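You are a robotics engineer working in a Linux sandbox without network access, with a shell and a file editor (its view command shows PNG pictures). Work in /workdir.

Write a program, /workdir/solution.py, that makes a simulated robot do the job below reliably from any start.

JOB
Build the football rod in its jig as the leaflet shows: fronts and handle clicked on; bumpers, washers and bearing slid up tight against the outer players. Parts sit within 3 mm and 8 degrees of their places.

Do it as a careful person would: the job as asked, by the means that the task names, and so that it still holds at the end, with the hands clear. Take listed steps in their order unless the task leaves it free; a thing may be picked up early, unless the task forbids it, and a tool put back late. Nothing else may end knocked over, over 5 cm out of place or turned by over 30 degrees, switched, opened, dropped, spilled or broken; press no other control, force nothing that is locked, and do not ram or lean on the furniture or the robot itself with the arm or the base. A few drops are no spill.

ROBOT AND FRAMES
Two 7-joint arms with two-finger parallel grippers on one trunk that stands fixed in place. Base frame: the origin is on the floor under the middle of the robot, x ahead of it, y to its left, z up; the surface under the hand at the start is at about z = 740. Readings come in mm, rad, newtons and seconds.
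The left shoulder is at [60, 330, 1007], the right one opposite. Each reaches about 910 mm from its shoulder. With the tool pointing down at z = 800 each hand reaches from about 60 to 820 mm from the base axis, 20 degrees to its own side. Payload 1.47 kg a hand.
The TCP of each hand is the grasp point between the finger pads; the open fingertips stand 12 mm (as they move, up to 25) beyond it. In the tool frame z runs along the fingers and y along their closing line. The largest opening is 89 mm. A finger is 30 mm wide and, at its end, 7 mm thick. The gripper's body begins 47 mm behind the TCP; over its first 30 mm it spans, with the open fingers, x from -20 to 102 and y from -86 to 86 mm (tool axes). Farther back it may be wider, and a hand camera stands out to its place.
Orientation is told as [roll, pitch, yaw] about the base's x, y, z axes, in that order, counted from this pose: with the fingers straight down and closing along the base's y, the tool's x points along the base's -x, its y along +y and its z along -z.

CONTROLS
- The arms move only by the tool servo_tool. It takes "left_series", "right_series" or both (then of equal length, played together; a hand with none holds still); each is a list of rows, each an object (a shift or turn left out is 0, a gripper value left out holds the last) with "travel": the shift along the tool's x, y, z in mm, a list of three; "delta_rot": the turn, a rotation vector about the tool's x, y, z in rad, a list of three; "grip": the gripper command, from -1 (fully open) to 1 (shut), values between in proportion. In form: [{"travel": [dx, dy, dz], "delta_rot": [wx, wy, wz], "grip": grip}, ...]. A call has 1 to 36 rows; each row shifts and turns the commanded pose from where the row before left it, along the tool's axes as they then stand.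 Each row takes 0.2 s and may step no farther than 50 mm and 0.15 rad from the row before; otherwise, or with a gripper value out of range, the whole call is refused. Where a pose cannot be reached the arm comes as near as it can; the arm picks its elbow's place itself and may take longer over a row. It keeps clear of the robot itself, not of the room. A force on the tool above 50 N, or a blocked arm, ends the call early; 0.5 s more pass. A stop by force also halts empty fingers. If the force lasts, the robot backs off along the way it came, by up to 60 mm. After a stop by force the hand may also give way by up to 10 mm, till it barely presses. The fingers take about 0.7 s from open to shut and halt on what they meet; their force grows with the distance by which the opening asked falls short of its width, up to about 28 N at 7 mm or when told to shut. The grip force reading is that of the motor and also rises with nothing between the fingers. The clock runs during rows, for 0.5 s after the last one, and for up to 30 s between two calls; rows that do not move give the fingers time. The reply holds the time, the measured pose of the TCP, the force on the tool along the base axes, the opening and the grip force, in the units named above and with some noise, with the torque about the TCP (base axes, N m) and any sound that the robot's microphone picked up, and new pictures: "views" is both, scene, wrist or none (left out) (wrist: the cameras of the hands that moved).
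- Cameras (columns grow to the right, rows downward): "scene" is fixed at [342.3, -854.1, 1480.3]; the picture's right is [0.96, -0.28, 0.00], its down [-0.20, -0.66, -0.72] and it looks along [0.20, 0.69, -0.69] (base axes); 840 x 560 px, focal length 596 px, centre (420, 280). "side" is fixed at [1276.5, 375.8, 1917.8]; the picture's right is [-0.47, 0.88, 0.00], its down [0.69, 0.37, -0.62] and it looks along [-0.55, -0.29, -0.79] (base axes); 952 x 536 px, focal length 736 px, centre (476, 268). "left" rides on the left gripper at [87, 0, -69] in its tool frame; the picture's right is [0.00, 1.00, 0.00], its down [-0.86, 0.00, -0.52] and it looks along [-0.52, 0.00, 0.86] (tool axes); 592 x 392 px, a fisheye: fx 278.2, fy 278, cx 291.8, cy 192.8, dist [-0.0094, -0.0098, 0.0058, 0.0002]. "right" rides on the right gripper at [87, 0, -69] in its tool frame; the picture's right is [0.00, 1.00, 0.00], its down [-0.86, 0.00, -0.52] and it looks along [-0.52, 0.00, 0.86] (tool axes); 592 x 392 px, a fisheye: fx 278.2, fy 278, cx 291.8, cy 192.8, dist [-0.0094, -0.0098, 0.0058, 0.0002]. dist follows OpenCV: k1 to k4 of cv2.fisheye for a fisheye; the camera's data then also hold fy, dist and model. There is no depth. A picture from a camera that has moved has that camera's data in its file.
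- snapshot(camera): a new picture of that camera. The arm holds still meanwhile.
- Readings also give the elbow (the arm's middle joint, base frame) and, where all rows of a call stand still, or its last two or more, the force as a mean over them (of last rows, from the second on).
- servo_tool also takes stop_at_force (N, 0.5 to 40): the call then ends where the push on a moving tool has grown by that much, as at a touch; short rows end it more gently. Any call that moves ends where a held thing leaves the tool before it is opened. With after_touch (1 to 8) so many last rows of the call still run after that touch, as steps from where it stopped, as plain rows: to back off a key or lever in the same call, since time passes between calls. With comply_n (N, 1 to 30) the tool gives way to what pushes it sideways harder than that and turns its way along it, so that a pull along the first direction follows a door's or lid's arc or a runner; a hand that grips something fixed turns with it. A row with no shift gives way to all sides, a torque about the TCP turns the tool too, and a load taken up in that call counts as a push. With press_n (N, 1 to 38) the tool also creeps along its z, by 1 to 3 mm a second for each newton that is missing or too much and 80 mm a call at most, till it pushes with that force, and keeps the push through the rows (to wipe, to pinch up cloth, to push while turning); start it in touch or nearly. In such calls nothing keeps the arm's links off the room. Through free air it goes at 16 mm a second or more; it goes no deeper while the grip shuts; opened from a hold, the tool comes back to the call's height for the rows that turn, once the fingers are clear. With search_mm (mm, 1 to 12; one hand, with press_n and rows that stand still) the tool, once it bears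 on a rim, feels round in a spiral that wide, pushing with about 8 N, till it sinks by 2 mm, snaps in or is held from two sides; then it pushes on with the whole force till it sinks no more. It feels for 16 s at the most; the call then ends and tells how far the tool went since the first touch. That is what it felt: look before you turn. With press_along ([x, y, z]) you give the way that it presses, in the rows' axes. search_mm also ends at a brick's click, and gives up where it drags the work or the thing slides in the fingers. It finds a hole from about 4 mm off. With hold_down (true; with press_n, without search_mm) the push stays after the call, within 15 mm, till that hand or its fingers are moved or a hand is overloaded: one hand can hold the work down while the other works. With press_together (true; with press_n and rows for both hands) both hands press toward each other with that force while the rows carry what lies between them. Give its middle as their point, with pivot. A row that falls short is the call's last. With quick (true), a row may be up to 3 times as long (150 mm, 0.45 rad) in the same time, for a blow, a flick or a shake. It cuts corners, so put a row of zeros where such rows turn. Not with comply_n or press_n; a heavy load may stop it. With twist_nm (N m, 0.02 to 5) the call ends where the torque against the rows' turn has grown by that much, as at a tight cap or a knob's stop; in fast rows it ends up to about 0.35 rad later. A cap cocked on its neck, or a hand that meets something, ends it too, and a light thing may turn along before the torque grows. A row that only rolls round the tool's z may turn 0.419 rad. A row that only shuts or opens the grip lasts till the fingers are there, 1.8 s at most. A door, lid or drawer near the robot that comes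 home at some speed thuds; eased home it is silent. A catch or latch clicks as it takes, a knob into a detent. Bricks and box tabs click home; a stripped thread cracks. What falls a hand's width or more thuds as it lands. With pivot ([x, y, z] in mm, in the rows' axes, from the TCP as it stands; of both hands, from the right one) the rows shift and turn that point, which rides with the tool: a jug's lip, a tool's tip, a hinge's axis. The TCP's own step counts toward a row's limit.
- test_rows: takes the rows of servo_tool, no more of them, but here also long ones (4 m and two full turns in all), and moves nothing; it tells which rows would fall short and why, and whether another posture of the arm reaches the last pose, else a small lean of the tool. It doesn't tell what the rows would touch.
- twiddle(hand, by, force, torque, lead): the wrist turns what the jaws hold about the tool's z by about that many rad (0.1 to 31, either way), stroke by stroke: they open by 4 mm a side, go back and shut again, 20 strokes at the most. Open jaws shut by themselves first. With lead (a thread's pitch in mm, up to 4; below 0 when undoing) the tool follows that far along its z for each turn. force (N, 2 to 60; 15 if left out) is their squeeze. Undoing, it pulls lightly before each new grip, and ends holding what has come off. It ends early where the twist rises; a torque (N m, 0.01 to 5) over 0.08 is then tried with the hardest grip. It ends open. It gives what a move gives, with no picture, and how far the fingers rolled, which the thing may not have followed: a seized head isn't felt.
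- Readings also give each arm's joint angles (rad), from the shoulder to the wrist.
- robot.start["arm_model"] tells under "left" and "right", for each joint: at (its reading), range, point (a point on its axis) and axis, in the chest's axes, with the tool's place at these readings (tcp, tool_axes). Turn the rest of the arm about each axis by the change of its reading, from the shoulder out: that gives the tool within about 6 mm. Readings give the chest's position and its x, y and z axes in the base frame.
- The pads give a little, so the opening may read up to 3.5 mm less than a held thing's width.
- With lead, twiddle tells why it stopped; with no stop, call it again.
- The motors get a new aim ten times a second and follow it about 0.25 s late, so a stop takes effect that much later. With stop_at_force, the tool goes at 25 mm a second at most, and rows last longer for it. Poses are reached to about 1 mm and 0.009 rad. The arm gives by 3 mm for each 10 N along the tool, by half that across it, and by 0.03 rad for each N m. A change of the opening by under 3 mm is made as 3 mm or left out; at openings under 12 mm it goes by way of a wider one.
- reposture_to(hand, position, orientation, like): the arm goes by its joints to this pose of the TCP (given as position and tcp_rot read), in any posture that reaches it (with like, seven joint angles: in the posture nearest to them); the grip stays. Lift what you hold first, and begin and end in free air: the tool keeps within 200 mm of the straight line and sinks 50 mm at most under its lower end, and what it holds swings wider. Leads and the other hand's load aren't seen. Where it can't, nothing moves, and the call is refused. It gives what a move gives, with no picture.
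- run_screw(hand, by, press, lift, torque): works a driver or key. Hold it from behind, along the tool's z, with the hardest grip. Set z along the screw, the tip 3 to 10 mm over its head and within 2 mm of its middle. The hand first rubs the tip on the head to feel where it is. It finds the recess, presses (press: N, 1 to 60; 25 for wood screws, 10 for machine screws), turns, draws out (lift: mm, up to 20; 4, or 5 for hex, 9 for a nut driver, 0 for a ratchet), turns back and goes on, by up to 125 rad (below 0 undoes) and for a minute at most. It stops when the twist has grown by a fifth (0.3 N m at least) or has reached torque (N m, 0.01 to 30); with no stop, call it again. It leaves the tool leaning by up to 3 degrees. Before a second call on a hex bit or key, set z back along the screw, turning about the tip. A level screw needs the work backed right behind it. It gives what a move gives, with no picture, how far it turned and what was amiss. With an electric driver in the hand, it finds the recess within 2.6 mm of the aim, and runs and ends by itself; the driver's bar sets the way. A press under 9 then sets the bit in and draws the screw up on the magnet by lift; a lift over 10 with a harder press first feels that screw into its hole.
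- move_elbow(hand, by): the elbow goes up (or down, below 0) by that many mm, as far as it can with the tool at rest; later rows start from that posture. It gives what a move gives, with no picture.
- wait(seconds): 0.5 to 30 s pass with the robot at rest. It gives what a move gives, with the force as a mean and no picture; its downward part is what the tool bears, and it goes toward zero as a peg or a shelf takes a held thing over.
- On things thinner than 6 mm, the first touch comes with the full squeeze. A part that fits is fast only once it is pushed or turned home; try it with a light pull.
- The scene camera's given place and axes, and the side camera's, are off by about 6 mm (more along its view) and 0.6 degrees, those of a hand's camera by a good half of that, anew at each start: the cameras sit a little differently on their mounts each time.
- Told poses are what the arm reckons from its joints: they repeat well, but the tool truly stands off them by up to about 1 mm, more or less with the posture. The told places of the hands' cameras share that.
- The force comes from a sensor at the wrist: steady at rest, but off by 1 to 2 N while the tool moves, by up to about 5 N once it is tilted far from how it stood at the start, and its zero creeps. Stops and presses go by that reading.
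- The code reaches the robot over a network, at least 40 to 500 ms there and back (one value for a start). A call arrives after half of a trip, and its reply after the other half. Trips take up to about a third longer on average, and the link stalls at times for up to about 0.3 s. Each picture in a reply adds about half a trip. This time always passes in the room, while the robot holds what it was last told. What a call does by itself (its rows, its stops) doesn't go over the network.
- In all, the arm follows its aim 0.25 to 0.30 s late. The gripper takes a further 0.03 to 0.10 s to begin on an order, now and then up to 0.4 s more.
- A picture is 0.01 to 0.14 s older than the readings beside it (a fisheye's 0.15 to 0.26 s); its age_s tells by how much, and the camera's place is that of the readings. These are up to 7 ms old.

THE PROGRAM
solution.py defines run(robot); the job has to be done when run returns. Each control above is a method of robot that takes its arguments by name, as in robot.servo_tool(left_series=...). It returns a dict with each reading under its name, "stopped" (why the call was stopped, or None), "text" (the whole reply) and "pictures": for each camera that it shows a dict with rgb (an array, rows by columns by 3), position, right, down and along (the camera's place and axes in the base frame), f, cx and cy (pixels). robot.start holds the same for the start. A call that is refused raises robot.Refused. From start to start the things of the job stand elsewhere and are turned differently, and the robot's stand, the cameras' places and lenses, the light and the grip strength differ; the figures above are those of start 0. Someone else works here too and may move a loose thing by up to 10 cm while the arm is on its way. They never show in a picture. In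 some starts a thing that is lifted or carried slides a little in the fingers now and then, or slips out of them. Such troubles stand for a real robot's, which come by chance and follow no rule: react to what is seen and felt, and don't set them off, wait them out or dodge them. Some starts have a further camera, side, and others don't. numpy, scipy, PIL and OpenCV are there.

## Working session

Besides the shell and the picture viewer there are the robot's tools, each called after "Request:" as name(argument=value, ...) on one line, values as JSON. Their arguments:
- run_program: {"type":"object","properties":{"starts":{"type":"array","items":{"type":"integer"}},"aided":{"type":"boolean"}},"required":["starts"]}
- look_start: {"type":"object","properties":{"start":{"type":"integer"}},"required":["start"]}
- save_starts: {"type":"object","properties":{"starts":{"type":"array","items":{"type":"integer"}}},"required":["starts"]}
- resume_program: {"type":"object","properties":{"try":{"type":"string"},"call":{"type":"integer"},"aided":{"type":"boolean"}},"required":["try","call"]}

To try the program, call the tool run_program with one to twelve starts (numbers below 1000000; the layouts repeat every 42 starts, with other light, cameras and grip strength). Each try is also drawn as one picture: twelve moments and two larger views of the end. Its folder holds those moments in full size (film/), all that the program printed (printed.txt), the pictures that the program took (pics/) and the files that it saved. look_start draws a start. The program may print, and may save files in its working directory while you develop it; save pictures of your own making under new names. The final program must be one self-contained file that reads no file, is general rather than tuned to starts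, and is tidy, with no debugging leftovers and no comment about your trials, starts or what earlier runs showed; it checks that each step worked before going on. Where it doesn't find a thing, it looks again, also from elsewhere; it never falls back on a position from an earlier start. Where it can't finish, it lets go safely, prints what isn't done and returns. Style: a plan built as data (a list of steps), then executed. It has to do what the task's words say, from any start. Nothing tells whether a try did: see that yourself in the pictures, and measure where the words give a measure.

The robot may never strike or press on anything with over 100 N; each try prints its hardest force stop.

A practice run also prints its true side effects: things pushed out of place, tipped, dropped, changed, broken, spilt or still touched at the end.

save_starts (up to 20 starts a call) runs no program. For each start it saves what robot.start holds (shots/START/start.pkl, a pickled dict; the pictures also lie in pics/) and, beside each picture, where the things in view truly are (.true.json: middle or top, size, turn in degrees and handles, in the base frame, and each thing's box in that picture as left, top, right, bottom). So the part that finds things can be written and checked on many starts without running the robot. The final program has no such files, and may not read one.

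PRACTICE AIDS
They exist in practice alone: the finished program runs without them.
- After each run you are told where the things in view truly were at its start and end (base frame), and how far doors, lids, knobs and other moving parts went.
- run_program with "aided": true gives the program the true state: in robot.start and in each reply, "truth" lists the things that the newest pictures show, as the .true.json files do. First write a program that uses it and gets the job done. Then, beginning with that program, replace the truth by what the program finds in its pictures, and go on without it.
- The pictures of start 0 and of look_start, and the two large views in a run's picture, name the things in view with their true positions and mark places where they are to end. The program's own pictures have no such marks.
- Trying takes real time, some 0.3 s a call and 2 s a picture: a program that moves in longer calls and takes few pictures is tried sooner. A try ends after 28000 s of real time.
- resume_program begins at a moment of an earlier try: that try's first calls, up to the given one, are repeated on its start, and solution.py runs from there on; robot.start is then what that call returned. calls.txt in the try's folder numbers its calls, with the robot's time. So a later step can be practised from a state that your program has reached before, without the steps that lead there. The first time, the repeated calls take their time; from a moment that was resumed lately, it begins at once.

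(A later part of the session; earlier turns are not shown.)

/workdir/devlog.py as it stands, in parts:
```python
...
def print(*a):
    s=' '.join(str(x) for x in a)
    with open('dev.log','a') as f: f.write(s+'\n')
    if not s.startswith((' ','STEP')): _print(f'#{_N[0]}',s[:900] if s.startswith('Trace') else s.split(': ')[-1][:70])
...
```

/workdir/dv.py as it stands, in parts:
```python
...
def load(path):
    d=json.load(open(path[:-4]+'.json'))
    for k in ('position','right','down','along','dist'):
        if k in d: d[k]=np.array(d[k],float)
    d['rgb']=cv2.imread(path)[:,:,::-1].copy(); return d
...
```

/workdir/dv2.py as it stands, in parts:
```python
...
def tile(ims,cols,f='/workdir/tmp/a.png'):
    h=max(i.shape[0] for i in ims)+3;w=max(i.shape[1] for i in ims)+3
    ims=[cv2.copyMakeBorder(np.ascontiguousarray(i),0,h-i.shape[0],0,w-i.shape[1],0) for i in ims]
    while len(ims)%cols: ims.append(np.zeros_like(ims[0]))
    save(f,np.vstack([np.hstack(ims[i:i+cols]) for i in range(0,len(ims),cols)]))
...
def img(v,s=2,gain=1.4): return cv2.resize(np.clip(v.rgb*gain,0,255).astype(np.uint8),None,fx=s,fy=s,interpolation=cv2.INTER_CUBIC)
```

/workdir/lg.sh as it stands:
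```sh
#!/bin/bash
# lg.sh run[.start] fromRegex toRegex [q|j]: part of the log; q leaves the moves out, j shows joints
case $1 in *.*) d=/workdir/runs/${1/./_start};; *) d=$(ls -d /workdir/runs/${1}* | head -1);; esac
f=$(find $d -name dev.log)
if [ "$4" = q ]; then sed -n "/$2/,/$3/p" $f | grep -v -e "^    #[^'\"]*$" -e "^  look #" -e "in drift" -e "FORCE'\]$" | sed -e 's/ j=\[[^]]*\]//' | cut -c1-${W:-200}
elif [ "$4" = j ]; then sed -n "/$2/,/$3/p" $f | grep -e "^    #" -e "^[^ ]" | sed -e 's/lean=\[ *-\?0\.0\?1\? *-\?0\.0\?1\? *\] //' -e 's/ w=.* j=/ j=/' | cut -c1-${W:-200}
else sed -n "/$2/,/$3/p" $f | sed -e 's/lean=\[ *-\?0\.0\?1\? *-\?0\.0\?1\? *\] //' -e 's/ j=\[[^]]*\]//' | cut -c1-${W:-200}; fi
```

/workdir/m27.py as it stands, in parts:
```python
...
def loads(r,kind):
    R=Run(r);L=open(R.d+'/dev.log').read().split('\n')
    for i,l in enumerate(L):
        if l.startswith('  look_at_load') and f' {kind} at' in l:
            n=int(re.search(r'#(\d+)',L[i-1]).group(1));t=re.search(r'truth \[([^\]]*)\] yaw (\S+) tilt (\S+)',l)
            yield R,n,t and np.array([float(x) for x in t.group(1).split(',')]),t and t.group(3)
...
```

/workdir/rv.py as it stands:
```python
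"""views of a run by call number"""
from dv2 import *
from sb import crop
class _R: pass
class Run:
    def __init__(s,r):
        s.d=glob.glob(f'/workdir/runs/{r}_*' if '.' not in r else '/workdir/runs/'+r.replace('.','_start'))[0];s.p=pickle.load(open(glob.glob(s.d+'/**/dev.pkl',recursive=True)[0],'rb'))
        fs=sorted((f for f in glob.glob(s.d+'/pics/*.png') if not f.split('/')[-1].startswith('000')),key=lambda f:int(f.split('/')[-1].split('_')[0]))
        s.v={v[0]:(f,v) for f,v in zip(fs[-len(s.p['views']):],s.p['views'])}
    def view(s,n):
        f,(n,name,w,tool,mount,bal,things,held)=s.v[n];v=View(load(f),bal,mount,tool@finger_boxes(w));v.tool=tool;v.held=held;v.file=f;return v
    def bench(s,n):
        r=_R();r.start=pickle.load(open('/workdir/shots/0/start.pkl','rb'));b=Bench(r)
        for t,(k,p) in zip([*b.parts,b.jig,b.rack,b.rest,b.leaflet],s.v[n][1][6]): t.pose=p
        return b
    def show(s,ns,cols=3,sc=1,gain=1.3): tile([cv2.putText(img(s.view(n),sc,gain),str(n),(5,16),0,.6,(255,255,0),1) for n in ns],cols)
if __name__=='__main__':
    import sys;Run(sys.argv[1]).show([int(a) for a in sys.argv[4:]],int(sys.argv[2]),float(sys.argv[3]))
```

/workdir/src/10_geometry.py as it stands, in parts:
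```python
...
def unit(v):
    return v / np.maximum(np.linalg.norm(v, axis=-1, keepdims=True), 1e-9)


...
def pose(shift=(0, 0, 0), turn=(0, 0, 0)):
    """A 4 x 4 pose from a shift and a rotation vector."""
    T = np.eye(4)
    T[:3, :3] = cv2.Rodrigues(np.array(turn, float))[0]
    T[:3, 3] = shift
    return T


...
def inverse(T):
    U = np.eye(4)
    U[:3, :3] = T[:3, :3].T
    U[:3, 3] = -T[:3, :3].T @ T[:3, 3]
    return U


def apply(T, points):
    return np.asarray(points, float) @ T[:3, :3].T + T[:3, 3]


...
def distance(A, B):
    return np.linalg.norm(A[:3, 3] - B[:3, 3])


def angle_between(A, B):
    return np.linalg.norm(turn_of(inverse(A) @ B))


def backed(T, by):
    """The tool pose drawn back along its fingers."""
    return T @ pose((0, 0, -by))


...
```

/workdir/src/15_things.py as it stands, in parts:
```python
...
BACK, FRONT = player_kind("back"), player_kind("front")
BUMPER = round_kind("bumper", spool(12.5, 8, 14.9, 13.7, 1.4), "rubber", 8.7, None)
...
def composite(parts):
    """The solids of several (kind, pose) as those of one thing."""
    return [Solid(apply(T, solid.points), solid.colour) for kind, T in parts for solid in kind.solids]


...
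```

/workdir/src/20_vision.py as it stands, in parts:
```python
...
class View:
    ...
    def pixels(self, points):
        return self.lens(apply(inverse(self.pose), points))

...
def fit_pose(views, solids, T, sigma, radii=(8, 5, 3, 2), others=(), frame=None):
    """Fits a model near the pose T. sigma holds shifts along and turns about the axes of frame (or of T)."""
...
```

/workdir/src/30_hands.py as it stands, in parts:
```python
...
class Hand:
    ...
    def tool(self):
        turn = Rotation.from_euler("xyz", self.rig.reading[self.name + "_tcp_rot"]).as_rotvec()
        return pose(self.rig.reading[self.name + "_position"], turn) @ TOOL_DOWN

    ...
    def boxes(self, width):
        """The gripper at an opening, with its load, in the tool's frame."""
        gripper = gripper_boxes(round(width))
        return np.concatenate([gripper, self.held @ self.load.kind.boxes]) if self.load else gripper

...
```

```bash
cd /workdir && W=165 ./lg.sh 032.93 "STEP 1[56]" "#47[67] " | grep -v "in drift" | awk '/STEP 15/{f=1} f' | grep -n -e STEP -e look_at_load: -e "fit rod" -e "saf" -e plan_grasp -e "^[a-z]" -e gap_of: | head -60
```

```text
1:STEP 15 slide the left washer on after call 375 t=692 cpu=101
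2:  plan_grasp: left washer [708. 217.] cost 0.44 tool [ 0. -3. 21.] [ 0. -0.  0.] yaw -1.6 open 46.0
3:  plan_grasp: left washer [718.  53.] cost 0.75 tool [  0. -10.  21.] [ 0. -0.  0.] yaw -1.6 open 46.0
14:    #384 709s l n=5 saf p=[710.2 220.0 784.1] yaw=1.64 w=45.6 g=0.2 F=[-0.2 0.0 0.3] 
18:  look_at_load: [0.8  0.82 0.83] in tool [ 3.5  0.9 19.9] washer at [594.3 368.9 795.6] x[-1.   -0.01 -0.  ] y[ 0.01 -1.    0.  ]  (1s)
19:  fit rod in fit_rod a=0.88/43 d=[1.  0.1 0.1] [-0. -0. -0.] at [597.  -25.3 796.7] 
24:    #392 723s l n=7 saf p=[596.9 340.8 816.0] yaw=1.58 w=31.9 g=27.7 F=[-0.2 0.1 0.0] 
26:    #394 726s l n=4 saf p=[596.4 332.0 816.4] yaw=1.58 w=31.9 g=27.6 F=[-0.5 0.3 -0.8] 
27:    #395 727s l n=4 saf p=[596.6 325.6 816.4] yaw=1.58 w=31.9 g=27.5 F=[-0.9 0.3 -0.5] 
31:    #399 731s l n=4 saf p=[596.4 316.1 816.3] yaw=1.58 w=31.9 g=27.8 F=[0.0 2.9 0.3] 
40:  gap_of: 0.6 best 0.98 n=2 
41:STEP 16 slide the right washer on after call 407 t=740 cpu=103
42:  plan_grasp: right washer [718.  53.] cost 1.99 tool [-0. -5. 25.] [ 0.7 -0.   0. ] yaw -1.6 open 46.0
52:    #415 756s r n=5 saf p=[721.9 48.0 788.0] yaw=-1.52 lean=[0.7  0.03] w=45.6 g=0.1 F=[1.3 0.5 0.5] 
57:  look_at_load: [0.75 0.86 0.84] in tool [-16.1   0.   25.5] washer at [ 597.3 -419.5  793. ] x[ 1.    0.01 -0.  ] y[-0.01  1.   -0.  ]  (1s)
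58:  fit rod in fit_rod a=0.94/151 d=[-2.1  0.9 -0.1] [-0.  0. -0.] at [594.1 -24.5 796.5] 
63:    #424 777s r n=7 saf p=[595.8 -400.5 826.4] yaw=-1.57 lean=[ 0.7  -0.01] w=31.9 g=28.2 F=[1.3 -0.3 0.5] ['stopped in row 6 (right hand): FORCE']
67:  look_at_load: [0.71 0.77 0.77] in tool [-16.    0.1  25.5] washer at [ 596.6 -419.2  796.2] x[ 1.    0.01 -0.  ] y[-0.01  1.    0.01]  (1s)
68:  fit rod in fit_rod a=0.93/149 d=[-2.   1.8 -0.1] [-0. -0. -0.] at [594.2 -23.5 796.5] 
71:    #430 786s r n=7 saf p=[595.0 -400.8 825.0] yaw=-1.56 lean=[ 0.7 -0. ] w=31.9 g=28.1 F=[1.7 -0.2 0.4] ['stopped in row 5 (right hand): FORCE']
75:  look_at_load: [0.86 0.84 0.88] in tool [-15.7   0.3  25.5] washer at [ 597.4 -418.3  796.2] x[ 1.    0.01 -0.  ] y[-0.01  1.    0.  ]  (1s)
76:  fit rod in fit_rod a=0.93/151 d=[-1.6  1.9 -0.1] [-0. -0. -0.] at [594.5 -23.5 796.5] 
81:    #438 796s r n=7 saf p=[595.8 -400.9 827.9] yaw=-1.56 lean=[0.71 0.  ] w=31.9 g=27.6 F=[1.6 -0.5 0.4] ['stopped in row 5 (right hand): FORCE']
85:  look_at_load: [0.8  0.78 0.82] in tool [-15.8   0.4  25.5] washer at [ 597.  -418.8  796.9] x[1.   0.01 0.  ] y[-0.01  1.    0.  ] 
86:  fit rod in fit_rod a=0.92/149 d=[-1.5  2.  -0.1] [-0. -0. -0.] at [594.6 -23.4 796.5] 
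91:    #446 806s r n=7 saf p=[597.6 -400.3 826.9] yaw=-1.57 lean=[0.69 0.  ] w=31.9 g=27.9 F=[1.1 -0.2 0.2] ['stopped in row 6 (right hand): FORCE']
95:  look_at_load: [0.75 0.78 0.77] in tool [-15.6   0.5  25.5] washer at [ 598.1 -418.9  796.3] x[1.   0.01 0.  ] y[-0.01  1.    0.  ]  (1s)
96:  fit rod in fit_rod a=0.93/152 d=[-1.5  2.1 -0.1] [-0. -0.  0.] at [594.5 -23.3 796.5] 
101:    #454 817s r n=7 saf p=[593.8 -400.5 826.4] yaw=-1.57 lean=[ 0.7 -0. ] w=31.9 g=28.0 F=[1.7 0.0 0.4] ['stopped in row 5 (right hand): FORCE']
105:  look_at_load: [0.74 0.78 0.78] in tool [-15.8   0.6  25.5] washer at [ 597.7 -419.4  796.1] x[ 1.    0.01 -0.  ] y[-0.01  1.    0.01] 
106:  fit rod in fit_rod a=0.93/153 d=[-1.3  1.8 -0.1] [-0. -0. -0.] at [594.8 -23.5 796.5] 
108:    #459 824s r n=7 saf p=[595.5 -400.5 826.5] yaw=-1.57 lean=[0.7 0. ] w=31.9 g=28.2 F=[1.2 -0.1 0.5] ['stopped in row 6 (right hand): FORCE']
112:  look_at_load: [0.75 0.83 0.81] in tool [-19.9   0.6  29.1] washer at [ 597.7 -419.8  790.7] x[1.   0.01 0.  ] y[-0.01  1.    0.  ] 
113:  fit rod in fit_rod a=0.93/150 d=[-1.5  1.9 -0.1] [-0. -0. -0.] at [594.6 -23.4 796.5] 
118:    #467 835s r n=7 saf p=[595.4 -400.5 828.1] yaw=-1.57 lean=[0.7 0. ] w=31.9 g=27.9 F=[1.0 -0.4 0.5] ['stopped in row 5 (right hand): FORCE']
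122:  look_at_load: [0.74 0.76 0.85] in tool [-20.    0.6  29.1] washer at [ 597.4 -418.7  796.7] x[1. 0. 0.] y[-0.    1.    0.01] 
123:  fit rod in fit_rod a=0.91/149 d=[-1.4  1.8 -0.1] [-0. -0. -0.] at [594.6 -23.5 796.5] 
128:    #475 845s r n=7 saf p=[596.1 -400.5 834.6] yaw=-1.57 lean=[0.7 0. ] w=31.9 g=28.3 F=[1.2 0.0 0.3] ['stopped in row 5 (right hand): FORCE']
```

```bash
cd /workdir && W=165 ./lg.sh 032.102 "STEP 1[56]" "#46[78] " | grep -v "in drift" | awk '/STEP 15/{f=1} f' | grep -e STEP -e look_at_load: -e "fit rod" -e "saf" -e plan_grasp -e "^[a-z]" -e gap_of: | head -50
```

```text
STEP 15 slide the left washer on after call 373 t=686 cpu=88
  plan_grasp: left washer [705. 207.] cost 0.44 tool [ 0. -3. 21.] [ 0. -0.  0.] yaw -1.6 open 46.0
  plan_grasp: left washer [713.  42.] cost 0.75 tool [  0. -10.  21.] [ 0. -0.  0.] yaw -1.6 open 46.0
    #384 704s l n=6 saf p=[708.5 213.0 784.5] yaw=1.62 w=46.0 g=0.0 F=[0.7 -0.1 0.0] 
  look_at_load: [0.82 0.83 0.83] in tool [ 2.6  0.3 20.5] washer at [595.9 368.2 795.2] x[-1.  0.  0.] y[-0. -1. -0.]  (1s)
  fit rod in fit_rod a=0.80/41 d=[-0.4  2.   0.1] [-0. -0. -0.] at [594.6 -24.2 795.8] 
    #391 717s l n=7 saf p=[595.6 340.9 816.1] yaw=1.57 w=31.5 g=27.5 F=[0.5 0.0 -0.5] 
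    #393 719s l n=3 saf p=[595.6 334.5 816.3] yaw=1.57 w=31.5 g=27.8 F=[0.7 -0.1 -0.2] 
    #394 721s l n=5 saf p=[595.4 325.5 816.4] yaw=1.57 w=31.5 g=27.2 F=[0.7 -0.2 -0.3] 
    #397 724s l n=3 saf p=[595.6 316.7 816.4] yaw=1.58 w=31.5 g=27.9 F=[1.0 2.6 -0.2] 
  gap_of: -0.2 best 0.98 n=2 
STEP 16 slide the right washer on after call 404 t=733 cpu=90
  plan_grasp: right washer [713.  42.] cost 1.79 tool [-0. -0. 25.] [ 0.5 -0.   0. ] yaw -1.6 open 46.0
    #415 751s r n=5 saf p=[714.9 44.2 789.1] yaw=-1.53 lean=[0.51 0.02] w=45.5 g=0.1 F=[-0.5 0.7 0.8] 
  look_at_load: [0.73 0.84 0.86] in tool [-15.2  -0.   24.7] washer at [ 593.3 -420.7  792.9] x[ 1. -0.  0.] y[ 0.    1.   -0.01]  (1s)
  fit rod in fit_rod a=0.95/150 d=[ 1.7  1.  -0.3] [-0. -0.  0.] at [596.5 -25.2 795.4] 
    #424 770s r n=7 saf p=[595.2 -394.4 824.0] yaw=-1.57 lean=[ 0.5 -0. ] w=31.5 g=28.0 F=[-0.7 -0.1 -1.0] ['stopped in row 6 (right hand): FORCE']
  look_at_load: [0.84 0.82 0.86] in tool [-15.6   0.4  24.7] washer at [ 594.  -420.5  795.6] x[ 1. -0. -0.] y[ 0.  1. -0.]  (1s)
  fit rod in fit_rod a=0.92/150 d=[-0.6  1.8 -0.3] [-0.  0.  0.] at [596.7 -24.4 795.4] 
    #430 779s r n=7 saf p=[595.4 -391.9 822.1] yaw=-1.57 lean=[ 0.5 -0. ] w=31.5 g=27.6 F=[-0.6 0.9 -0.9] ['stopped in row 7 (right hand): FORCE']
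  look_at_load: [0.71 0.88 0.86] in tool [-18.5   0.   27.3] washer at [ 593.8 -421.2  792. ] x[ 1. -0.  0.] y[0. 1. 0.]  (1s)
  fit rod in fit_rod a=0.97/149 d=[ 1.1  0.7 -0.3] [-0.  0.  0.] at [595.9 -25.5 795.4] 
    #438 790s r n=7 saf p=[595.5 -395.5 830.4] yaw=-1.57 lean=[ 0.51 -0.01] w=31.5 g=27.4 F=[-0.5 -0.7 0.9] ['stopped in row 5 (right hand): FORCE']
  look_at_load: [0.86 0.91 0.87] in tool [-18.3  -0.1  27.3] washer at [ 594.  -420.   795.7] x[ 1. -0. -0.] y[ 0.  1. -0.]  (1s)
  fit rod in fit_rod a=0.93/148 d=[ 0.7  2.1 -0.2] [-0.  0.  0.] at [595.5 -24.1 795.5] 
    #444 799s r n=7 saf p=[596.4 -395.4 828.7] yaw=-1.57 lean=[ 0.51 -0.  ] w=31.5 g=27.6 F=[-0.5 -0.1 0.6] ['stopped in row 4 (right hand): FORCE']
  look_at_load: [0.87 0.89 0.87] in tool [-17.9  -0.3  27.3] washer at [ 593.8 -420.   795.6] x[ 1.  0. -0.] y[-0.  1. -0.]  (1s)
  fit rod in fit_rod a=0.97/149 d=[ 2.7  2.  -0.2] [-0. -0.  0.] at [595.2 -24.2 795.5] 
    #449 807s r n=7 saf p=[592.9 -395.7 828.0] yaw=-1.57 lean=[0.51 0.  ] w=31.5 g=28.2 F=[-0.7 -0.3 0.9] ['stopped in row 5 (right hand): FORCE']
  look_at_load: [0.81 0.86 0.83] in tool [-17.7  -0.4  27.3] washer at [ 594.4 -420.3  796.3] x[ 1.   -0.    0.01] y[ 0.  1. -0.] 
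  fit rod in fit_rod a=0.93/147 d=[-1.9  2.1 -0.2] [-0.  0. -0.] at [595.7 -24.1 795.5] 
    #454 815s r n=7 saf p=[594.9 -395.5 827.5] yaw=-1.57 lean=[ 0.51 -0.01] w=31.5 g=28.0 F=[-0.5 0.0 0.8] ['stopped in row 5 (right hand): FORCE']
  look_at_load: [0.83 0.87 0.89] in tool [-18.4   0.   27.2] washer at [ 594.4 -420.3  795. ] x[1. 0. 0.] y[-0.  1. -0.] 
  fit rod in fit_rod a=0.95/148 d=[ 0.7  1.8 -0.2] [-0.  0.  0.] at [595.7 -24.4 795.5] 
    #461 824s r n=7 saf p=[593.9 -394.4 823.9] yaw=-1.57 lean=[ 0.51 -0.  ] w=31.5 g=27.8 F=[-0.3 0.1 0.6] ['stopped in row 5 (right hand): FORCE']
  look_at_load: [0.53 0.63 0.79] in tool [-23.    0.1  31.6] washer at [ 594.4 -421.9  789.7] x[ 1. -0. -0.] y[0. 1. 0.] 
  fit rod in fit_rod a=0.97/148 d=[ 2.5  1.8 -0.3] [-0. -0. -0.] at [595.4 -24.4 795.5] 
    #466 832s r n=7 saf p=[594.3 -394.4 837.8] yaw=-1.57 lean=[ 0.52 -0.01] w=31.5 g=27.4 F=[-0.4 0.5 0.8] ['stopped in row 5 (right hand): FORCE']
```

```bash
cd /workdir && grep "look #4[1-7][0-9] right by look_at_load" runs/032_start93/dev.log runs/032_start102/dev.log | awk '{printf "%s %s; ", substr($1,10,8),$3}'; cat > m63.py <<'E'
from rv import *
ims=[]
for r,ns in (('032.93',None),('032.102',None)):
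    R=Run(r);L=[n for n,(f,v) in R.v.items() if 412<n<477 and v[7] is not None]
    for n in (L[0],L[2],L[-1]):
        v=R.view(n);c=v.pixels(apply(v.tool@v.held,[(0,0,0)]))[0].astype(int)
        im=img(v,4,1.5)[max(0,(c[1]-80)*4):(c[1]+60)*4,(c[0]-70)*4:(c[0]+70)*4].copy()
        cv2.putText(im,f'{r} {n}',(5,16),0,.6,(255,255,0),1);ims.append(im)
tile(ims,3)
E
python m63.py
```

```text
start93/ #419; start93/ #427; start93/ #433; start93/ #441; start93/ #449; start93/ #457; start93/ #462; start93/ #470; start102 #419; start102 #427; start102 #433; start102 #441; start102 #447; start102 #452; start102 #457; start102 #464; 
```

View /workdir/tmp/a.png

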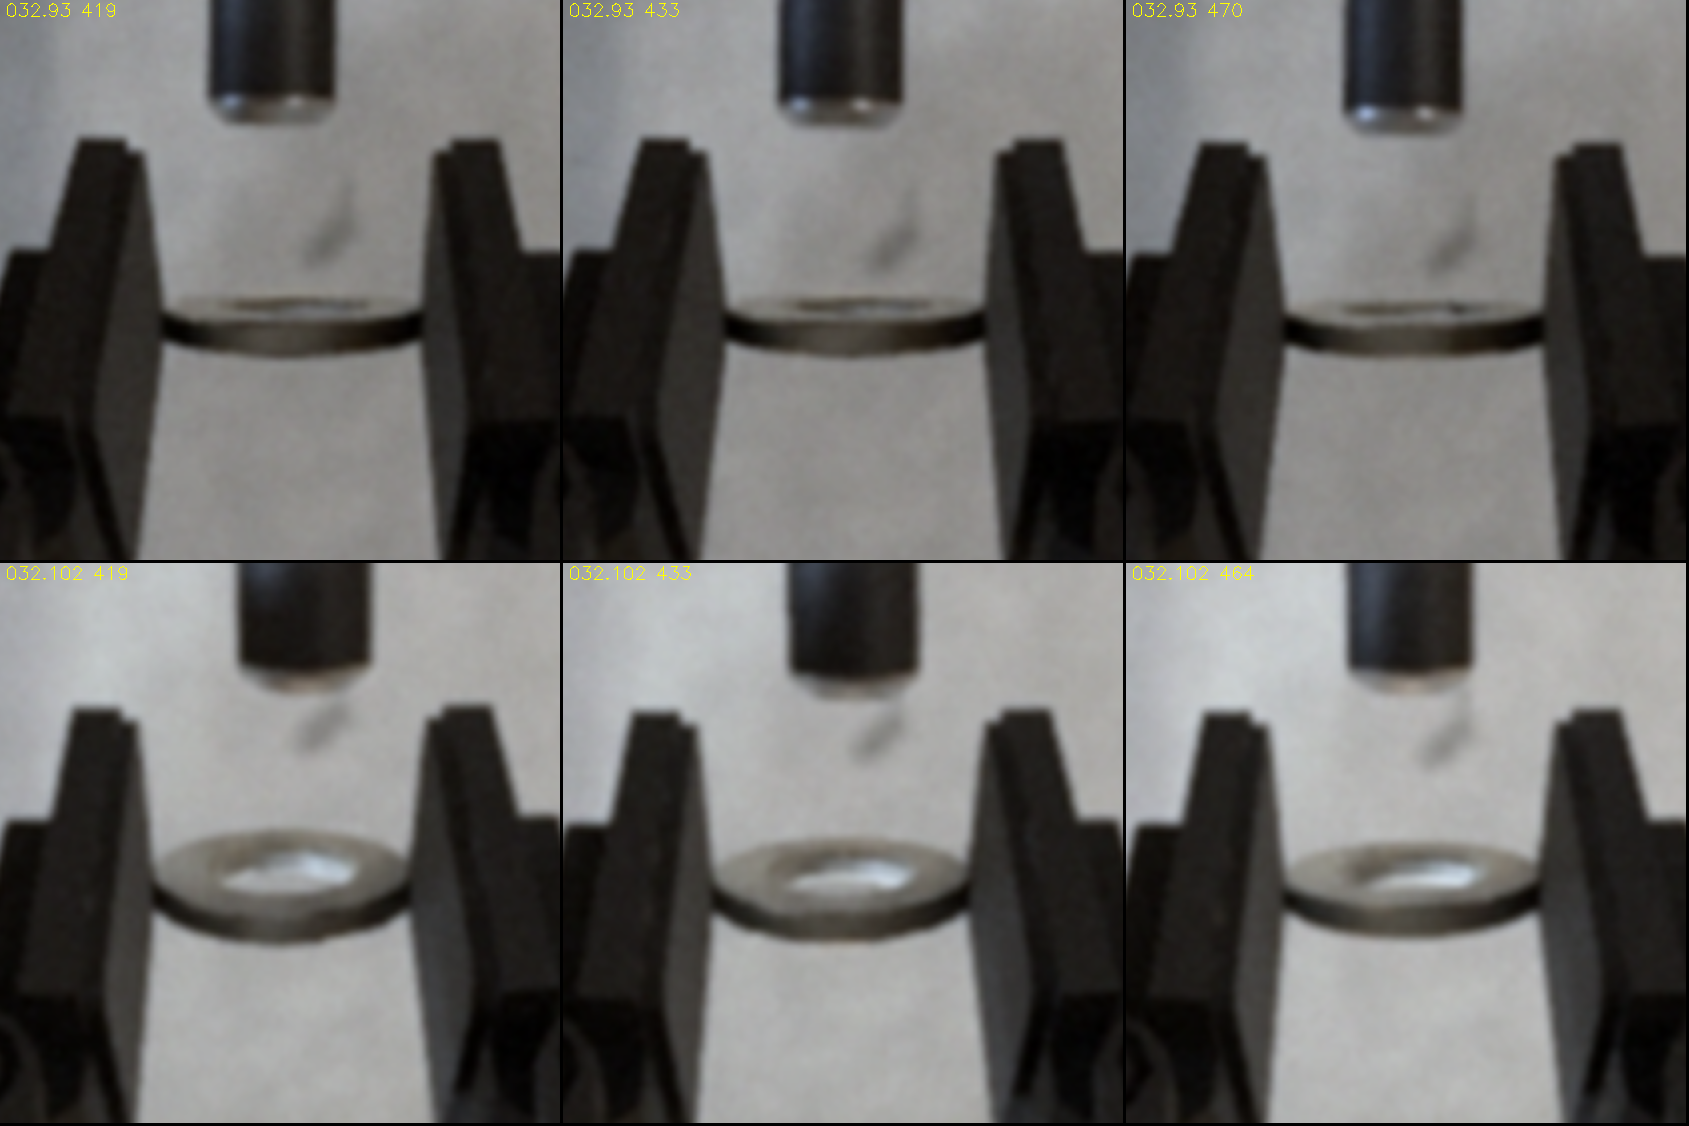

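```bash
cd /workdir && nproc && cat > m64.py <<'E'
"""look_at_load: all starts' fits, saved for choosing offline"""
from rv import *
import re,sys,multiprocessing as mp
def job(d):
    out=[]
    try: R=Run(d.split('/')[-1].replace('_start','.'))
    except Exception as e: return out
    log=open(d+'/dev.log').read()
    for n in map(int,re.findall(r'look #(\d+) \w+ by look_at_load',log)):
      try:
        if n not in R.v: continue
        f,(n,name,w,tool,mount,bal,things,held)=R.v[n]
        if held is None: continue
        b=R.bench(n);v=R.view(n);P=tool@held
        thing=min((t for t in b.parts if t.pose is not None),key=lambda t:distance(t.pose,P))
        tr=[t for t in (R.p.get('truth',{}).get(n) or []) if t['name'].endswith(thing.kind.name)]
        c0=(0,0,7 if thing.kind in(BACK,FRONT) else 0)
        t=min(tr,key=lambda t:np.linalg.norm(apply(P,c0)-t['centre'])) if tr else None
        pads,others=backed(tool,-18),b.boxes(thing)
        sq=w/(2*BUMPER.radius) if thing.kind is BUMPER else 1
        solids,in_pads=composite([(thing.kind,np.diag([sq,1,1,1]))]),inverse(pads)@P
        def moved(xs,zs,turns,sigma):
            fs=[fit_pose([v],solids,pads@pose((x,0,z),turn*Y)@in_pads,sigma,(12,8,5,3,2)[len(turns)==1:],others,pads) for x,z,turn in product(xs,zs,turns)]
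            return [(f.agreement,f.pose,f.count) for f in fs]
        g=[moved([0],[0],[0],(1.5,1,.25,.003,.008,.01)),moved((-4,0,4),(-4,0,4),[0],(2.5,1,2.5,.003,.008,.01)),moved((-7,0,7),(-6,0,6),(-.3,0,.3),(4,1,4,.01,.12,.02))]
        g.append(moved((-16,-8,0,8,16),(-24,-18,-12,0,10),(-.7,0,.7),(4,1,4,.01,.2,.02)) if max(a[0] for a in g[1]+g[2])<.72 else [])
        out.append(dict(run=d.split('/')[-1],n=n,kind=thing.kind.name,P=P,tool=tool,eye=v.eye,c0=c0,truth=t,g=g,w=w))
      except Exception as e: print(d,n,repr(e)[:80])
    return out
if __name__=='__main__':
    cv2.setNumThreads(1)
    ds=[d for d in sorted(glob.glob('/workdir/runs/0[123]*')) if d.split('/')[-1]>='018' and glob.glob(d+'/dev.pkl')]
    with mp.Pool(int(sys.argv[1])) as p: r=sum(p.map(job,ds,1),[])
    pickle.dump(r,open('/workdir/tmp/loads.pkl','wb'));print(len(ds),len(r),sum(x['truth'] is not None for x in r))
E
ls runs | sed 's/_.*//' | uniq -c | tr '\n' ' '; OMP_NUM_THREADS=1 OPENBLAS_NUM_THREADS=1 timeout 570 python m64.py $(nproc) | tail
```

```text
2
      1 002       1 003       1 004       1 005       1 006       1 007       1 008       1 009       1 010       1 011       1 012       1 013       1 014       3 015       4 016       1 017       1 018       4 019       8 020       6 021       8 022       1 023       6 024       6 025       5 026       8 027      12 028       1 029       1 030       1 031      12 032 
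```

```bash
cd /workdir && OMP_NUM_THREADS=1 OPENBLAS_NUM_THREADS=1 python m64.py 2 | tail
```

```text
Still running in the background as job /tmp/bash_jobs.1000/8ffa411bacee (pid 11405).
```

```bash
cd /workdir && cat /tmp/bash_jobs.1000/8ffa411bacee/stdout; cat > m65.py <<'E'
from dv2 import *
import collections,sys
D=pickle.load(open('/workdir/tmp/loads.pkl','rb'))
def choose(x,pen):
    P=x['P'];c=apply(P,x['c0']);ray=unit(c-x['eye'])
    def sc(f): return f[0]-pen(x['kind'],abs((apply(f[1],x['c0'])-c)@ray))
    best,slid,turned=(max(g,key=sc) for g in x['g'][:3])
    if x['g'][3]: turned=max([turned,*x['g'][3]],key=sc)
    for f,m in ((slid,.08),(turned,.05 if angle_between(turned[1],best[1])>.07 else .25)):
        if sc(f)>sc(best)+m and f[0]>.55: best=f
    return best,ray
if __name__=='__main__':
  np.set_printoptions(suppress=True,precision=1)
  for k in ('washer','bumper','bearing','handle','back','front'):
    xs=[x for x in D if x['kind']==k];print(k,len(xs),sum(x['truth'] is not None for x in xs))
    for x in xs:
        f,ray=choose(x,lambda k,d:0);c=apply(x['P'],x['c0']);d=apply(f[1],x['c0'])-c
        t=None if x['truth'] is None else np.array(x['truth']['centre'])-c
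        if np.linalg.norm(d)>2.5 or t is not None and np.linalg.norm(t)>3:
            s=lambda d:f'ray {d@ray:5.1f} across {np.linalg.norm(d-(d@ray)*ray):4.1f}'
            if k in sys.argv[1:]: print(' ',x['run'][1:].replace('_start','.'),x['n'],f"{x['g'][0][0][0]:.2f}>{f[0]:.2f}",s(d),f'turn {angle_between(f[1],x["P"]):.2f}','' if t is None else '| true '+s(t))
E
python m65.py washer
```

```text
77 503 84
washer 99 13
  19.4 312 0.73>0.79 ray   9.4 across  0.5 turn 0.10 
  19.4 342 0.73>0.88 ray   3.3 across  0.8 turn 0.00 
  21.6 341 0.64>0.73 ray   2.5 across  0.7 turn 0.00 | true ray   0.1 across  1.1
  21.8 358 0.65>0.89 ray   3.0 across  0.7 turn 0.00 | true ray   1.0 across  1.2
  21.8 366 0.86>0.86 ray   0.2 across  0.8 turn 0.00 | true ray  -2.8 across  1.3
  28.45 316 0.14>0.69 ray   0.1 across  8.0 turn 0.00 
  28.45 321 0.53>0.80 ray  -5.9 across  0.7 turn 0.00 
  28.49 317 0.75>0.83 ray   6.0 across  1.0 turn 0.07 
  28.49 340 0.64>0.78 ray  -5.3 across  1.8 turn 0.00 
  28.55 351 0.65>0.83 ray   3.4 across  0.4 turn 0.00 
  28.56 291 0.46>0.60 ray   4.7 across  2.0 turn 0.16 
  28.58 340 0.70>0.85 ray   4.1 across  1.3 turn 0.00 
  28.59 333 0.70>0.87 ray   2.9 across  1.0 turn 0.00 
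  32.102 419 0.73>0.84 ray   3.5 across  0.9 turn 0.00 
  32.102 433 0.71>0.88 ray   3.9 across  0.4 turn 0.00 
  32.102 464 0.53>0.63 ray   6.3 across  0.3 turn 0.00 
  32.84 356 0.75>0.84 ray   3.2 across  0.6 turn 0.00 
  32.93 419 0.75>0.86 ray   5.4 across  0.5 turn 0.00 
  32.93 462 0.75>0.83 ray   5.5 across  0.1 turn 0.00 
  32.99 381 0.63>0.79 ray   2.3 across  1.1 turn 0.00 
bumper 102 16
bearing 61 12
handle 34 7
back 105 18
front 102 18
```

```bash
cd /workdir && python m65.py bumper bearing handle back front; W=150 ./lg.sh 028.56 "look #291" "gap_of" q | head -12
```

```text
washer 99 13
bumper 102 16
  19.6 324 0.62>0.98 ray  -4.4 across  0.6 turn 0.33 
  28.61 317 0.60>0.99 ray   3.4 across  1.3 turn 0.00 
bearing 61 12
  28.55 392 0.58>0.87 ray   8.1 across  2.0 turn 0.13 
  28.57 404 0.64>0.86 ray   4.5 across  2.3 turn 0.13 
  28.57 882 0.60>0.88 ray   6.3 across  1.8 turn 0.12 
  28.57 924 0.46>0.65 ray   3.6 across  1.9 turn 0.00 
  32.102 567 0.62>0.88 ray   6.5 across  0.7 turn 0.14 
  32.86 379 0.61>0.88 ray   6.7 across  1.8 turn 0.12 
  32.99 450 0.73>0.82 ray   4.0 across  3.1 turn 0.13 
  32.99 478 0.76>0.82 ray  -4.8 across  2.3 turn 0.10 
handle 34 7
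  19.4 427 0.69>0.85 ray   2.3 across  1.5 turn 0.01 
  21.8 1636 0.45>0.83 ray   5.7 across  1.9 turn 0.01 | true ray   3.2 across  2.6
  28.56 393 0.70>0.83 ray   2.8 across  0.7 turn 0.01 
  28.59 417 0.65>0.85 ray   3.0 across  0.9 turn 0.01 
  28.61 472 0.66>0.84 ray   3.1 across  1.5 turn 0.01 
  32.84 512 0.67>0.83 ray   2.6 across  0.7 turn 0.01 
  32.87 481 0.70>0.81 ray   3.0 across  1.0 turn 0.01 
back 105 18
  21.12 52 0.78>0.78 ray   0.5 across  0.4 turn 0.01 | true ray   3.9 across  1.0
  21.12 89 0.33>0.57 ray   1.9 across  2.0 turn 0.00 | true ray   0.5 across  2.0
  21.9 87 0.63>0.72 ray  -2.5 across  0.5 turn 0.00 | true ray   0.7 across  1.5
  28.45 50 0.73>0.87 ray  -3.1 across  1.0 turn 0.01 
  28.52 77 0.62>0.75 ray  -2.8 across  0.7 turn 0.00 
  32.102 57 0.48>0.93 ray   3.6 across  1.8 turn 0.01 
  32.85 87 0.61>0.74 ray  -2.6 across  0.8 turn 0.00 
front 102 18
  28.46 203 0.44>0.85 ray   2.4 across  2.8 turn 0.00 
  look_at_load: [0.46 0.55 0.59 0.6 ] in tool [-1.4 -0.7 23.2] washer at [547.2 373.6 792. ] x[-1.  0.  0.] y[-0.   -0.99 -0.16]  (4s)
  fit rod in fit_rod a=0.84/45 d=[-0.   0.7  0.1] [-0. -0. -0.] at [545.8 -25.  795.8] 
```

```bash
cd /workdir && cat > pr.py <<'E'
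import re,sys,glob,collections
C=collections.defaultdict(list)
for r in sys.argv[1:]:
  for f in sorted(glob.glob(f'/workdir/runs/{r}_*/dev.log')):
    s=f.split('/')[-2].replace('_start','.')[1:]
    for part in open(f).read().split('STEP ')[1:]:
        n=int(part.split()[0])
        if n>=13:
            k=len(re.findall('look_at_load:',part))
            if k: C[n].append((k,s))
for n,v in sorted(C.items()): print(n,len(v),[f'{k}({s})' for k,s in v if k>1])
E
python pr.py 028 032; W=150 ./lg.sh 032.99 "STEP 17" "STEP 18" | grep -e look_at_load: -e "fit rod" -e "saf" -e plan_grasp -e "^[a-z]" -e gap_of: | head -24
```

```text
13 24 ['3(28.46)', '2(28.52)', '6(32.85)', '6(32.92)', '6(32.93)', '6(32.94)', '2(32.96)']
14 24 ['3(28.52)']
15 24 ['2(28.46)', '6(28.49)']
16 24 ['2(28.45)', '2(28.55)', '7(28.58)', '9(32.102)', '2(32.84)', '9(32.93)', '2(32.94)']
17 24 ['2(28.55)', '12(28.57)', '3(32.102)', '2(32.86)', '2(32.96)', '5(32.99)']
18 23 []
  plan_grasp: right bearing [705.  19.] cost 0.52 tool [ 0.  3. 16.] [-0.2 -0.   0. ] yaw -1.6 open 52.0
    #445 792s r n=6 saf p=[705.6 17.5 783.1] yaw=1.54 lean=[ 0.2  -0.01] w=51.6 g=0.1 F=[-0.1 -1.1 -1.0] 
  look_at_load: [0.73 0.69 0.82] in tool [-0.1  0.7 21.5] bearing at [ 598.  -435.8  792.3] x[ 1. -0.  0.] y[0.   0.99 0.13]  (3s)
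  fit rod in fit_rod a=0.99/190 d=[-1.   1.8 -1. ] [-0.  -0.  -0.2] at [596.5 -23.5 795.5] 
    #455 819s r n=7 saf p=[594.1 -400.6 814.2] yaw=-1.58 lean=[-0.34  0.  ] w=37.5 g=28.0 F=[1.2 -9.5 -2.8] 
  look_at_load: [0.77 0.79 0.8 ] in tool [-0.6  1.1 21.4] bearing at [ 596.7 -434.   796.2] x[1. 0. 0.] y[-0.  1. -0.]  (3s)
  fit rod in fit_rod a=0.91/235 d=[-0.9  1.1 -1.2] [-0.   0.  -0.3] at [597.2 -24.3 795.2] 
    #461 831s r n=7 saf p=[595.0 -400.0 813.2] yaw=-1.57 lean=[-0.33  0.01] w=37.5 g=28.4 F=[0.2 -8.5 -0.7] 
  look_at_load: [0.79 0.81 0.81] in tool [-0.4  0.8 21.4] bearing at [ 596.3 -433.2  795.7] x[ 1.    0.01 -0.  ] y[-0.01  1.   -0.  ]  (3s)
  fit rod in fit_rod a=0.92/239 d=[-0.7 -0.1 -1. ] [-0.   0.  -0.3] at [597.3 -25.4 795.4] 
    #467 843s r n=7 saf p=[595.2 -404.6 817.4] yaw=-1.57 lean=[-0.34 -0.  ] w=37.5 g=28.0 F=[-0.3 -2.4 -1.4] ['stopped in row 7 (right hand): FORCE']
  look_at_load: [0.79 0.81 0.8 ] in tool [ 0.1  0.8 21.4] bearing at [ 596.8 -432.8  796.5] x[ 1.    0.01 -0.  ] y[-0.01  1.    0.01]  (3s)
  fit rod in fit_rod a=1.00/207 d=[-1.1  3.3 -1.2] [-0.   0.  -0.3] at [597.  -22.  795.3] 
    #475 856s r n=7 saf p=[595.9 -400.4 814.2] yaw=-1.57 lean=[-0.33  0.  ] w=37.5 g=28.4 F=[-0.4 -2.5 -3.1] ['stopped in row 7 (right hand): FORCE']
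  look_at_load: [0.76 0.8  0.82] in tool [ 1.8  0.7 16.3] bearing at [ 597.  -430.4  801.3] x[1.   0.01 0.  ] y[-0.01  1.   -0.09]  (3s)
  fit rod in fit_rod a=0.94/230 d=[ 0.6  0.3 -1.2] [-0.  -0.  -0.2] at [598.1 -25.  795.3] 
    #480 866s r n=7 saf p=[595.2 -403.9 812.2] yaw=-1.57 lean=[-0.24 -0.  ] w=37.5 g=28.6 F=[0.7 -6.4 -1.3] 
    #484 872s r n=13 saf p=[596.0 -403.8 812.0] yaw=-1.57 lean=[-0.23 -0.  ] w=37.5 g=27.9 F=[0.4 -4.3 -0.5] 
    #489 879s r n=13 saf p=[594.8 -403.7 811.8] yaw=-1.57 lean=[-0.23 -0.  ] w=37.5 g=27.8 F=[0.7 -3.7 -0.3] 
    #494 885s r n=13 saf p=[595.7 -403.4 812.0] yaw=-1.57 lean=[-0.23 -0.  ] w=37.5 g=27.8 F=[0.5 -4.8 -0.6] 
    #499 892s r n=13 saf p=[594.8 -403.4 811.7] yaw=-1.57 lean=[-0.23  0.  ] w=37.5 g=28.1 F=[0.5 -3.9 -0.3] 
    #505 900s r n=13 saf p=[595.4 -402.9 812.0] yaw=-1.56 lean=[-0.23 -0.  ] w=37.5 g=27.3 F=[0.1 -4.5 -0.3] 
    #511 906s r n=3 saf p=[595.0 -399.2 812.0] yaw=-1.57 lean=[-0.24 -0.  ] w=37.5 g=27.7 F=[0.3 -3.3 -0.9] ['stopped in row 3 (right hand): FORCE']
    #519 915s r n=3 saf p=[594.7 -394.5 811.6] yaw=-1.57 lean=[-0.23  0.  ] w=37.5 g=28.0 F=[-0.5 -26.1 -0.4] 
```

```bash
cd /workdir && for s in 85 94; do W=160 ./lg.sh 032.$s "STEP 13" "STEP 14" | grep -e look_at_load: -e "fit rod" -e "saf" -e plan_grasp -e "^[a-z]" -e gap_of: | head -27 | sed -e 's/ x\[.*//' -e 's/stopped in row/st/' -e 's/yaw=[^ ]* //'; done
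```

```text
  plan_grasp: left bumper [646.  94.] cost 0.28 tool [ 0. -6. 18.] [ 0. -0.  0.] yaw -1.6 open 44.0
  plan_grasp: left bumper [647.  29.] cost 0.29 tool [ 0. -6. 18.] [ 0. -0.  0.] yaw -1.6 open 44.0
    #219 404s l n=5 saf p=[645.8 103.7 780.0] w=44.0 g=0.1 F=[-0.2 -0.2 -0.1] 
  look_at_load: [0.91 0.93 0.93] in tool [ 6.7  0.2 17.1] bumper at [545.2 279.2 796.2]
  fit rod in fit_rod a=0.89/61 d=[0.2 0.5 0.1] [-0. -0. -0.] at [ 545.7 -125.1  796.7] 
    #226 418s l n=7 saf p=[545.7 260.9 813.6] w=29.7 g=4.6 F=[-0.1 -0.1 -0.2] ['st 7 (left hand): FORCE']
  look_at_load: [0.93 0.95 0.95] in tool [ 7.2  0.4 17. ] bumper at [545.  278.1 796.9]
  fit rod in fit_rod a=0.83/60 d=[-0.3 -0.6  0. ] [-0.  0. -0.] at [ 545.2 -126.2  796.7] 
    #231 427s l n=7 saf p=[545.6 261.3 812.0] w=29.7 g=8.1 F=[-0.3 0.9 0.0] ['st 7 (left hand): FORCE']
  look_at_load: [0.93 0.96 0.96] in tool [ 7.   0.1 17. ] bumper at [544.9 279.3 796.6]
  fit rod in fit_rod a=0.82/62 d=[-0.1 -0.7  0. ] [-0.  0.  0.] at [ 545.5 -126.3  796.7] 
    #237 437s l n=7 saf p=[545.4 262.0 814.7] w=29.7 g=7.8 F=[-0.1 0.5 -1.2] ['st 6 (left hand): FORCE']
  look_at_load: [0.95 0.95 0.96] in tool [ 7.3  0.1 17. ] bumper at [544.5 278.7 797. ]
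  fit rod in fit_rod a=0.80/61 d=[-0.3 -1.1  0. ] [ 0.  0. -0.] at [ 545.2 -126.7  796.7] 
    #243 447s l n=7 saf p=[544.2 261.5 813.9] w=29.7 g=7.9 F=[0.1 0.4 -0.6] ['st 6 (left hand): FORCE']
  look_at_load: [0.95 0.96 0.96] in tool [ 7.   0.3 16.9] bumper at [544.  279.4 796.5]
  fit rod in fit_rod a=0.79/58 d=[-0.2 -0.8  0. ] [ 0.  0. -0.] at [ 545.2 -126.4  796.7] 
    #251 458s l n=7 saf p=[546.7 260.1 812.9] w=29.7 g=8.1 F=[-0.3 0.3 -0.7] ['st 7 (left hand): FORCE']
  look_at_load: [0.93 0.95 0.96] in tool [ 7.1  0.2 16.8] bumper at [545.6 279.6 797.1]
  fit rod in fit_rod a=0.83/58 d=[-1.6 -0.7  0. ] [ 0.  0. -0.] at [ 546.2 -126.3  796.7] 
    #257 469s l n=7 saf p=[546.4 253.5 813.0] w=29.7 g=7.9 F=[-0.3 0.4 -0.6] 
    #259 471s l n=3 saf p=[546.8 246.9 813.3] w=29.7 g=8.0 F=[-0.9 0.7 -0.9] 
    #260 473s l n=6 saf p=[546.1 235.6 813.5] w=29.7 g=8.1 F=[0.0 0.6 -1.2] 
    #261 475s l n=8 saf p=[546.1 212.4 813.2] w=29.7 g=8.1 F=[-0.1 0.0 -1.0] 
  gap_of: -0.2 best 0.96 n=2 
  plan_grasp: left bumper [646. 105.] cost 0.27 tool [ 0. -6. 18.] [ 0. -0.  0.] yaw -1.6 open 44.0
  plan_grasp: left bumper [647.  40.] cost 0.29 tool [ 0. -6. 18.] [ 0. -0.  0.] yaw -1.6 open 44.0
    #214 420s l n=5 saf p=[645.1 110.8 781.0] w=44.0 g=0.1 F=[0.1 -0.1 -0.1] 
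  look_at_load: [0.9  0.92 0.9 ] in tool [ 6.2  0.1 18.2] bumper at [544.2 278.3 796.2]
  fit rod in fit_rod a=0.76/59 d=[-1.8 -0.4 -0. ] [ 0.  0. -0.] at [ 546.8 -126.   796.5] 
    #220 434s l n=7 saf p=[545.7 259.6 814.3] w=28.8 g=4.2 F=[0.1 0.0 -1.0] ['st 6 (left hand): FORCE']
  look_at_load: [0.9  0.93 0.92] in tool [ 6.1  0.2 18.1] bumper at [544.6 279.1 796.9]
  fit rod in fit_rod a=0.75/56 d=[ 0.1 -1.5 -0. ] [ 0. -0.  0.] at [ 546.3 -127.1  796.5] 
    #228 446s l n=7 saf p=[545.8 259.5 813.1] w=28.8 g=4.2 F=[0.1 0.5 -0.2] ['st 6 (left hand): FORCE']
  look_at_load: [0.92 0.95 0.94] in tool [ 6.1  0.4 18. ] bumper at [544.8 278.5 796.7]
  fit rod in fit_rod a=0.76/58 d=[ 0.3 -1.6 -0. ] [ 0.  0. -0.] at [ 546.5 -127.2  796.5] 
    #236 458s l n=7 saf p=[545.5 260.0 815.5] w=28.8 g=4.0 F=[0.0 -0.2 -0.9] ['st 6 (left hand): FORCE']
  look_at_load: [0.9  0.93 0.92] in tool [ 6.6  0.6 18.1] bumper at [544.6 278.4 797.4]
  fit rod in fit_rod a=0.71/58 d=[-1.7 -1.5 -0. ] [ 0.  0. -0.] at [ 546.8 -127.2  796.5] 
    #242 468s l n=7 saf p=[545.1 259.5 814.5] w=28.8 g=4.2 F=[0.6 0.0 -0.7] ['st 6 (left hand): FORCE']
  look_at_load: [0.95 0.98 0.98] in tool [ 6.1  0.6 18. ] bumper at [544.8 279.  797.1]
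  fit rod in fit_rod a=0.77/57 d=[-0.1 -1.5 -0. ] [ 0.  0. -0.] at [ 546.1 -127.2  796.5] 
    #247 478s l n=7 saf p=[547.1 260.2 814.8] w=28.8 g=4.5 F=[0.0 -0.2 -0.2] ['st 6 (left hand): FORCE']
  look_at_load: [0.9  0.92 0.92] in tool [ 6.   0.4 17.9] bumper at [545.2 279.1 796.5]
  fit rod in fit_rod a=0.77/56 d=[-1.2 -1.6 -0.1] [0. 0. 0.] at [ 547.5 -127.3  796.5] 
    #252 488s l n=7 saf p=[546.8 252.3 814.5] w=29.5 g=5.9 F=[-0.2 0.0 -0.8] 
    #254 490s l n=4 saf p=[546.8 244.2 814.4] w=29.5 g=6.0 F=[0.0 -0.3 -0.2] 
    #255 493s l n=8 saf p=[546.4 229.1 814.1] w=29.5 g=5.5 F=[0.0 -0.2 -0.4] 
    #256 495s l n=8 saf p=[547.0 211.5 814.0] w=29.5 g=5.8 F=[-0.7 0.2 -0.5] 
    #260 500s l n=3 saf p=[547.1 204.8 814.3] w=29.5 g=6.1 F=[-0.3 0.7 -0.3] ['st 3 (left hand): FORCE']
  gap_of: 1.0 best 0.98 n=2 
```

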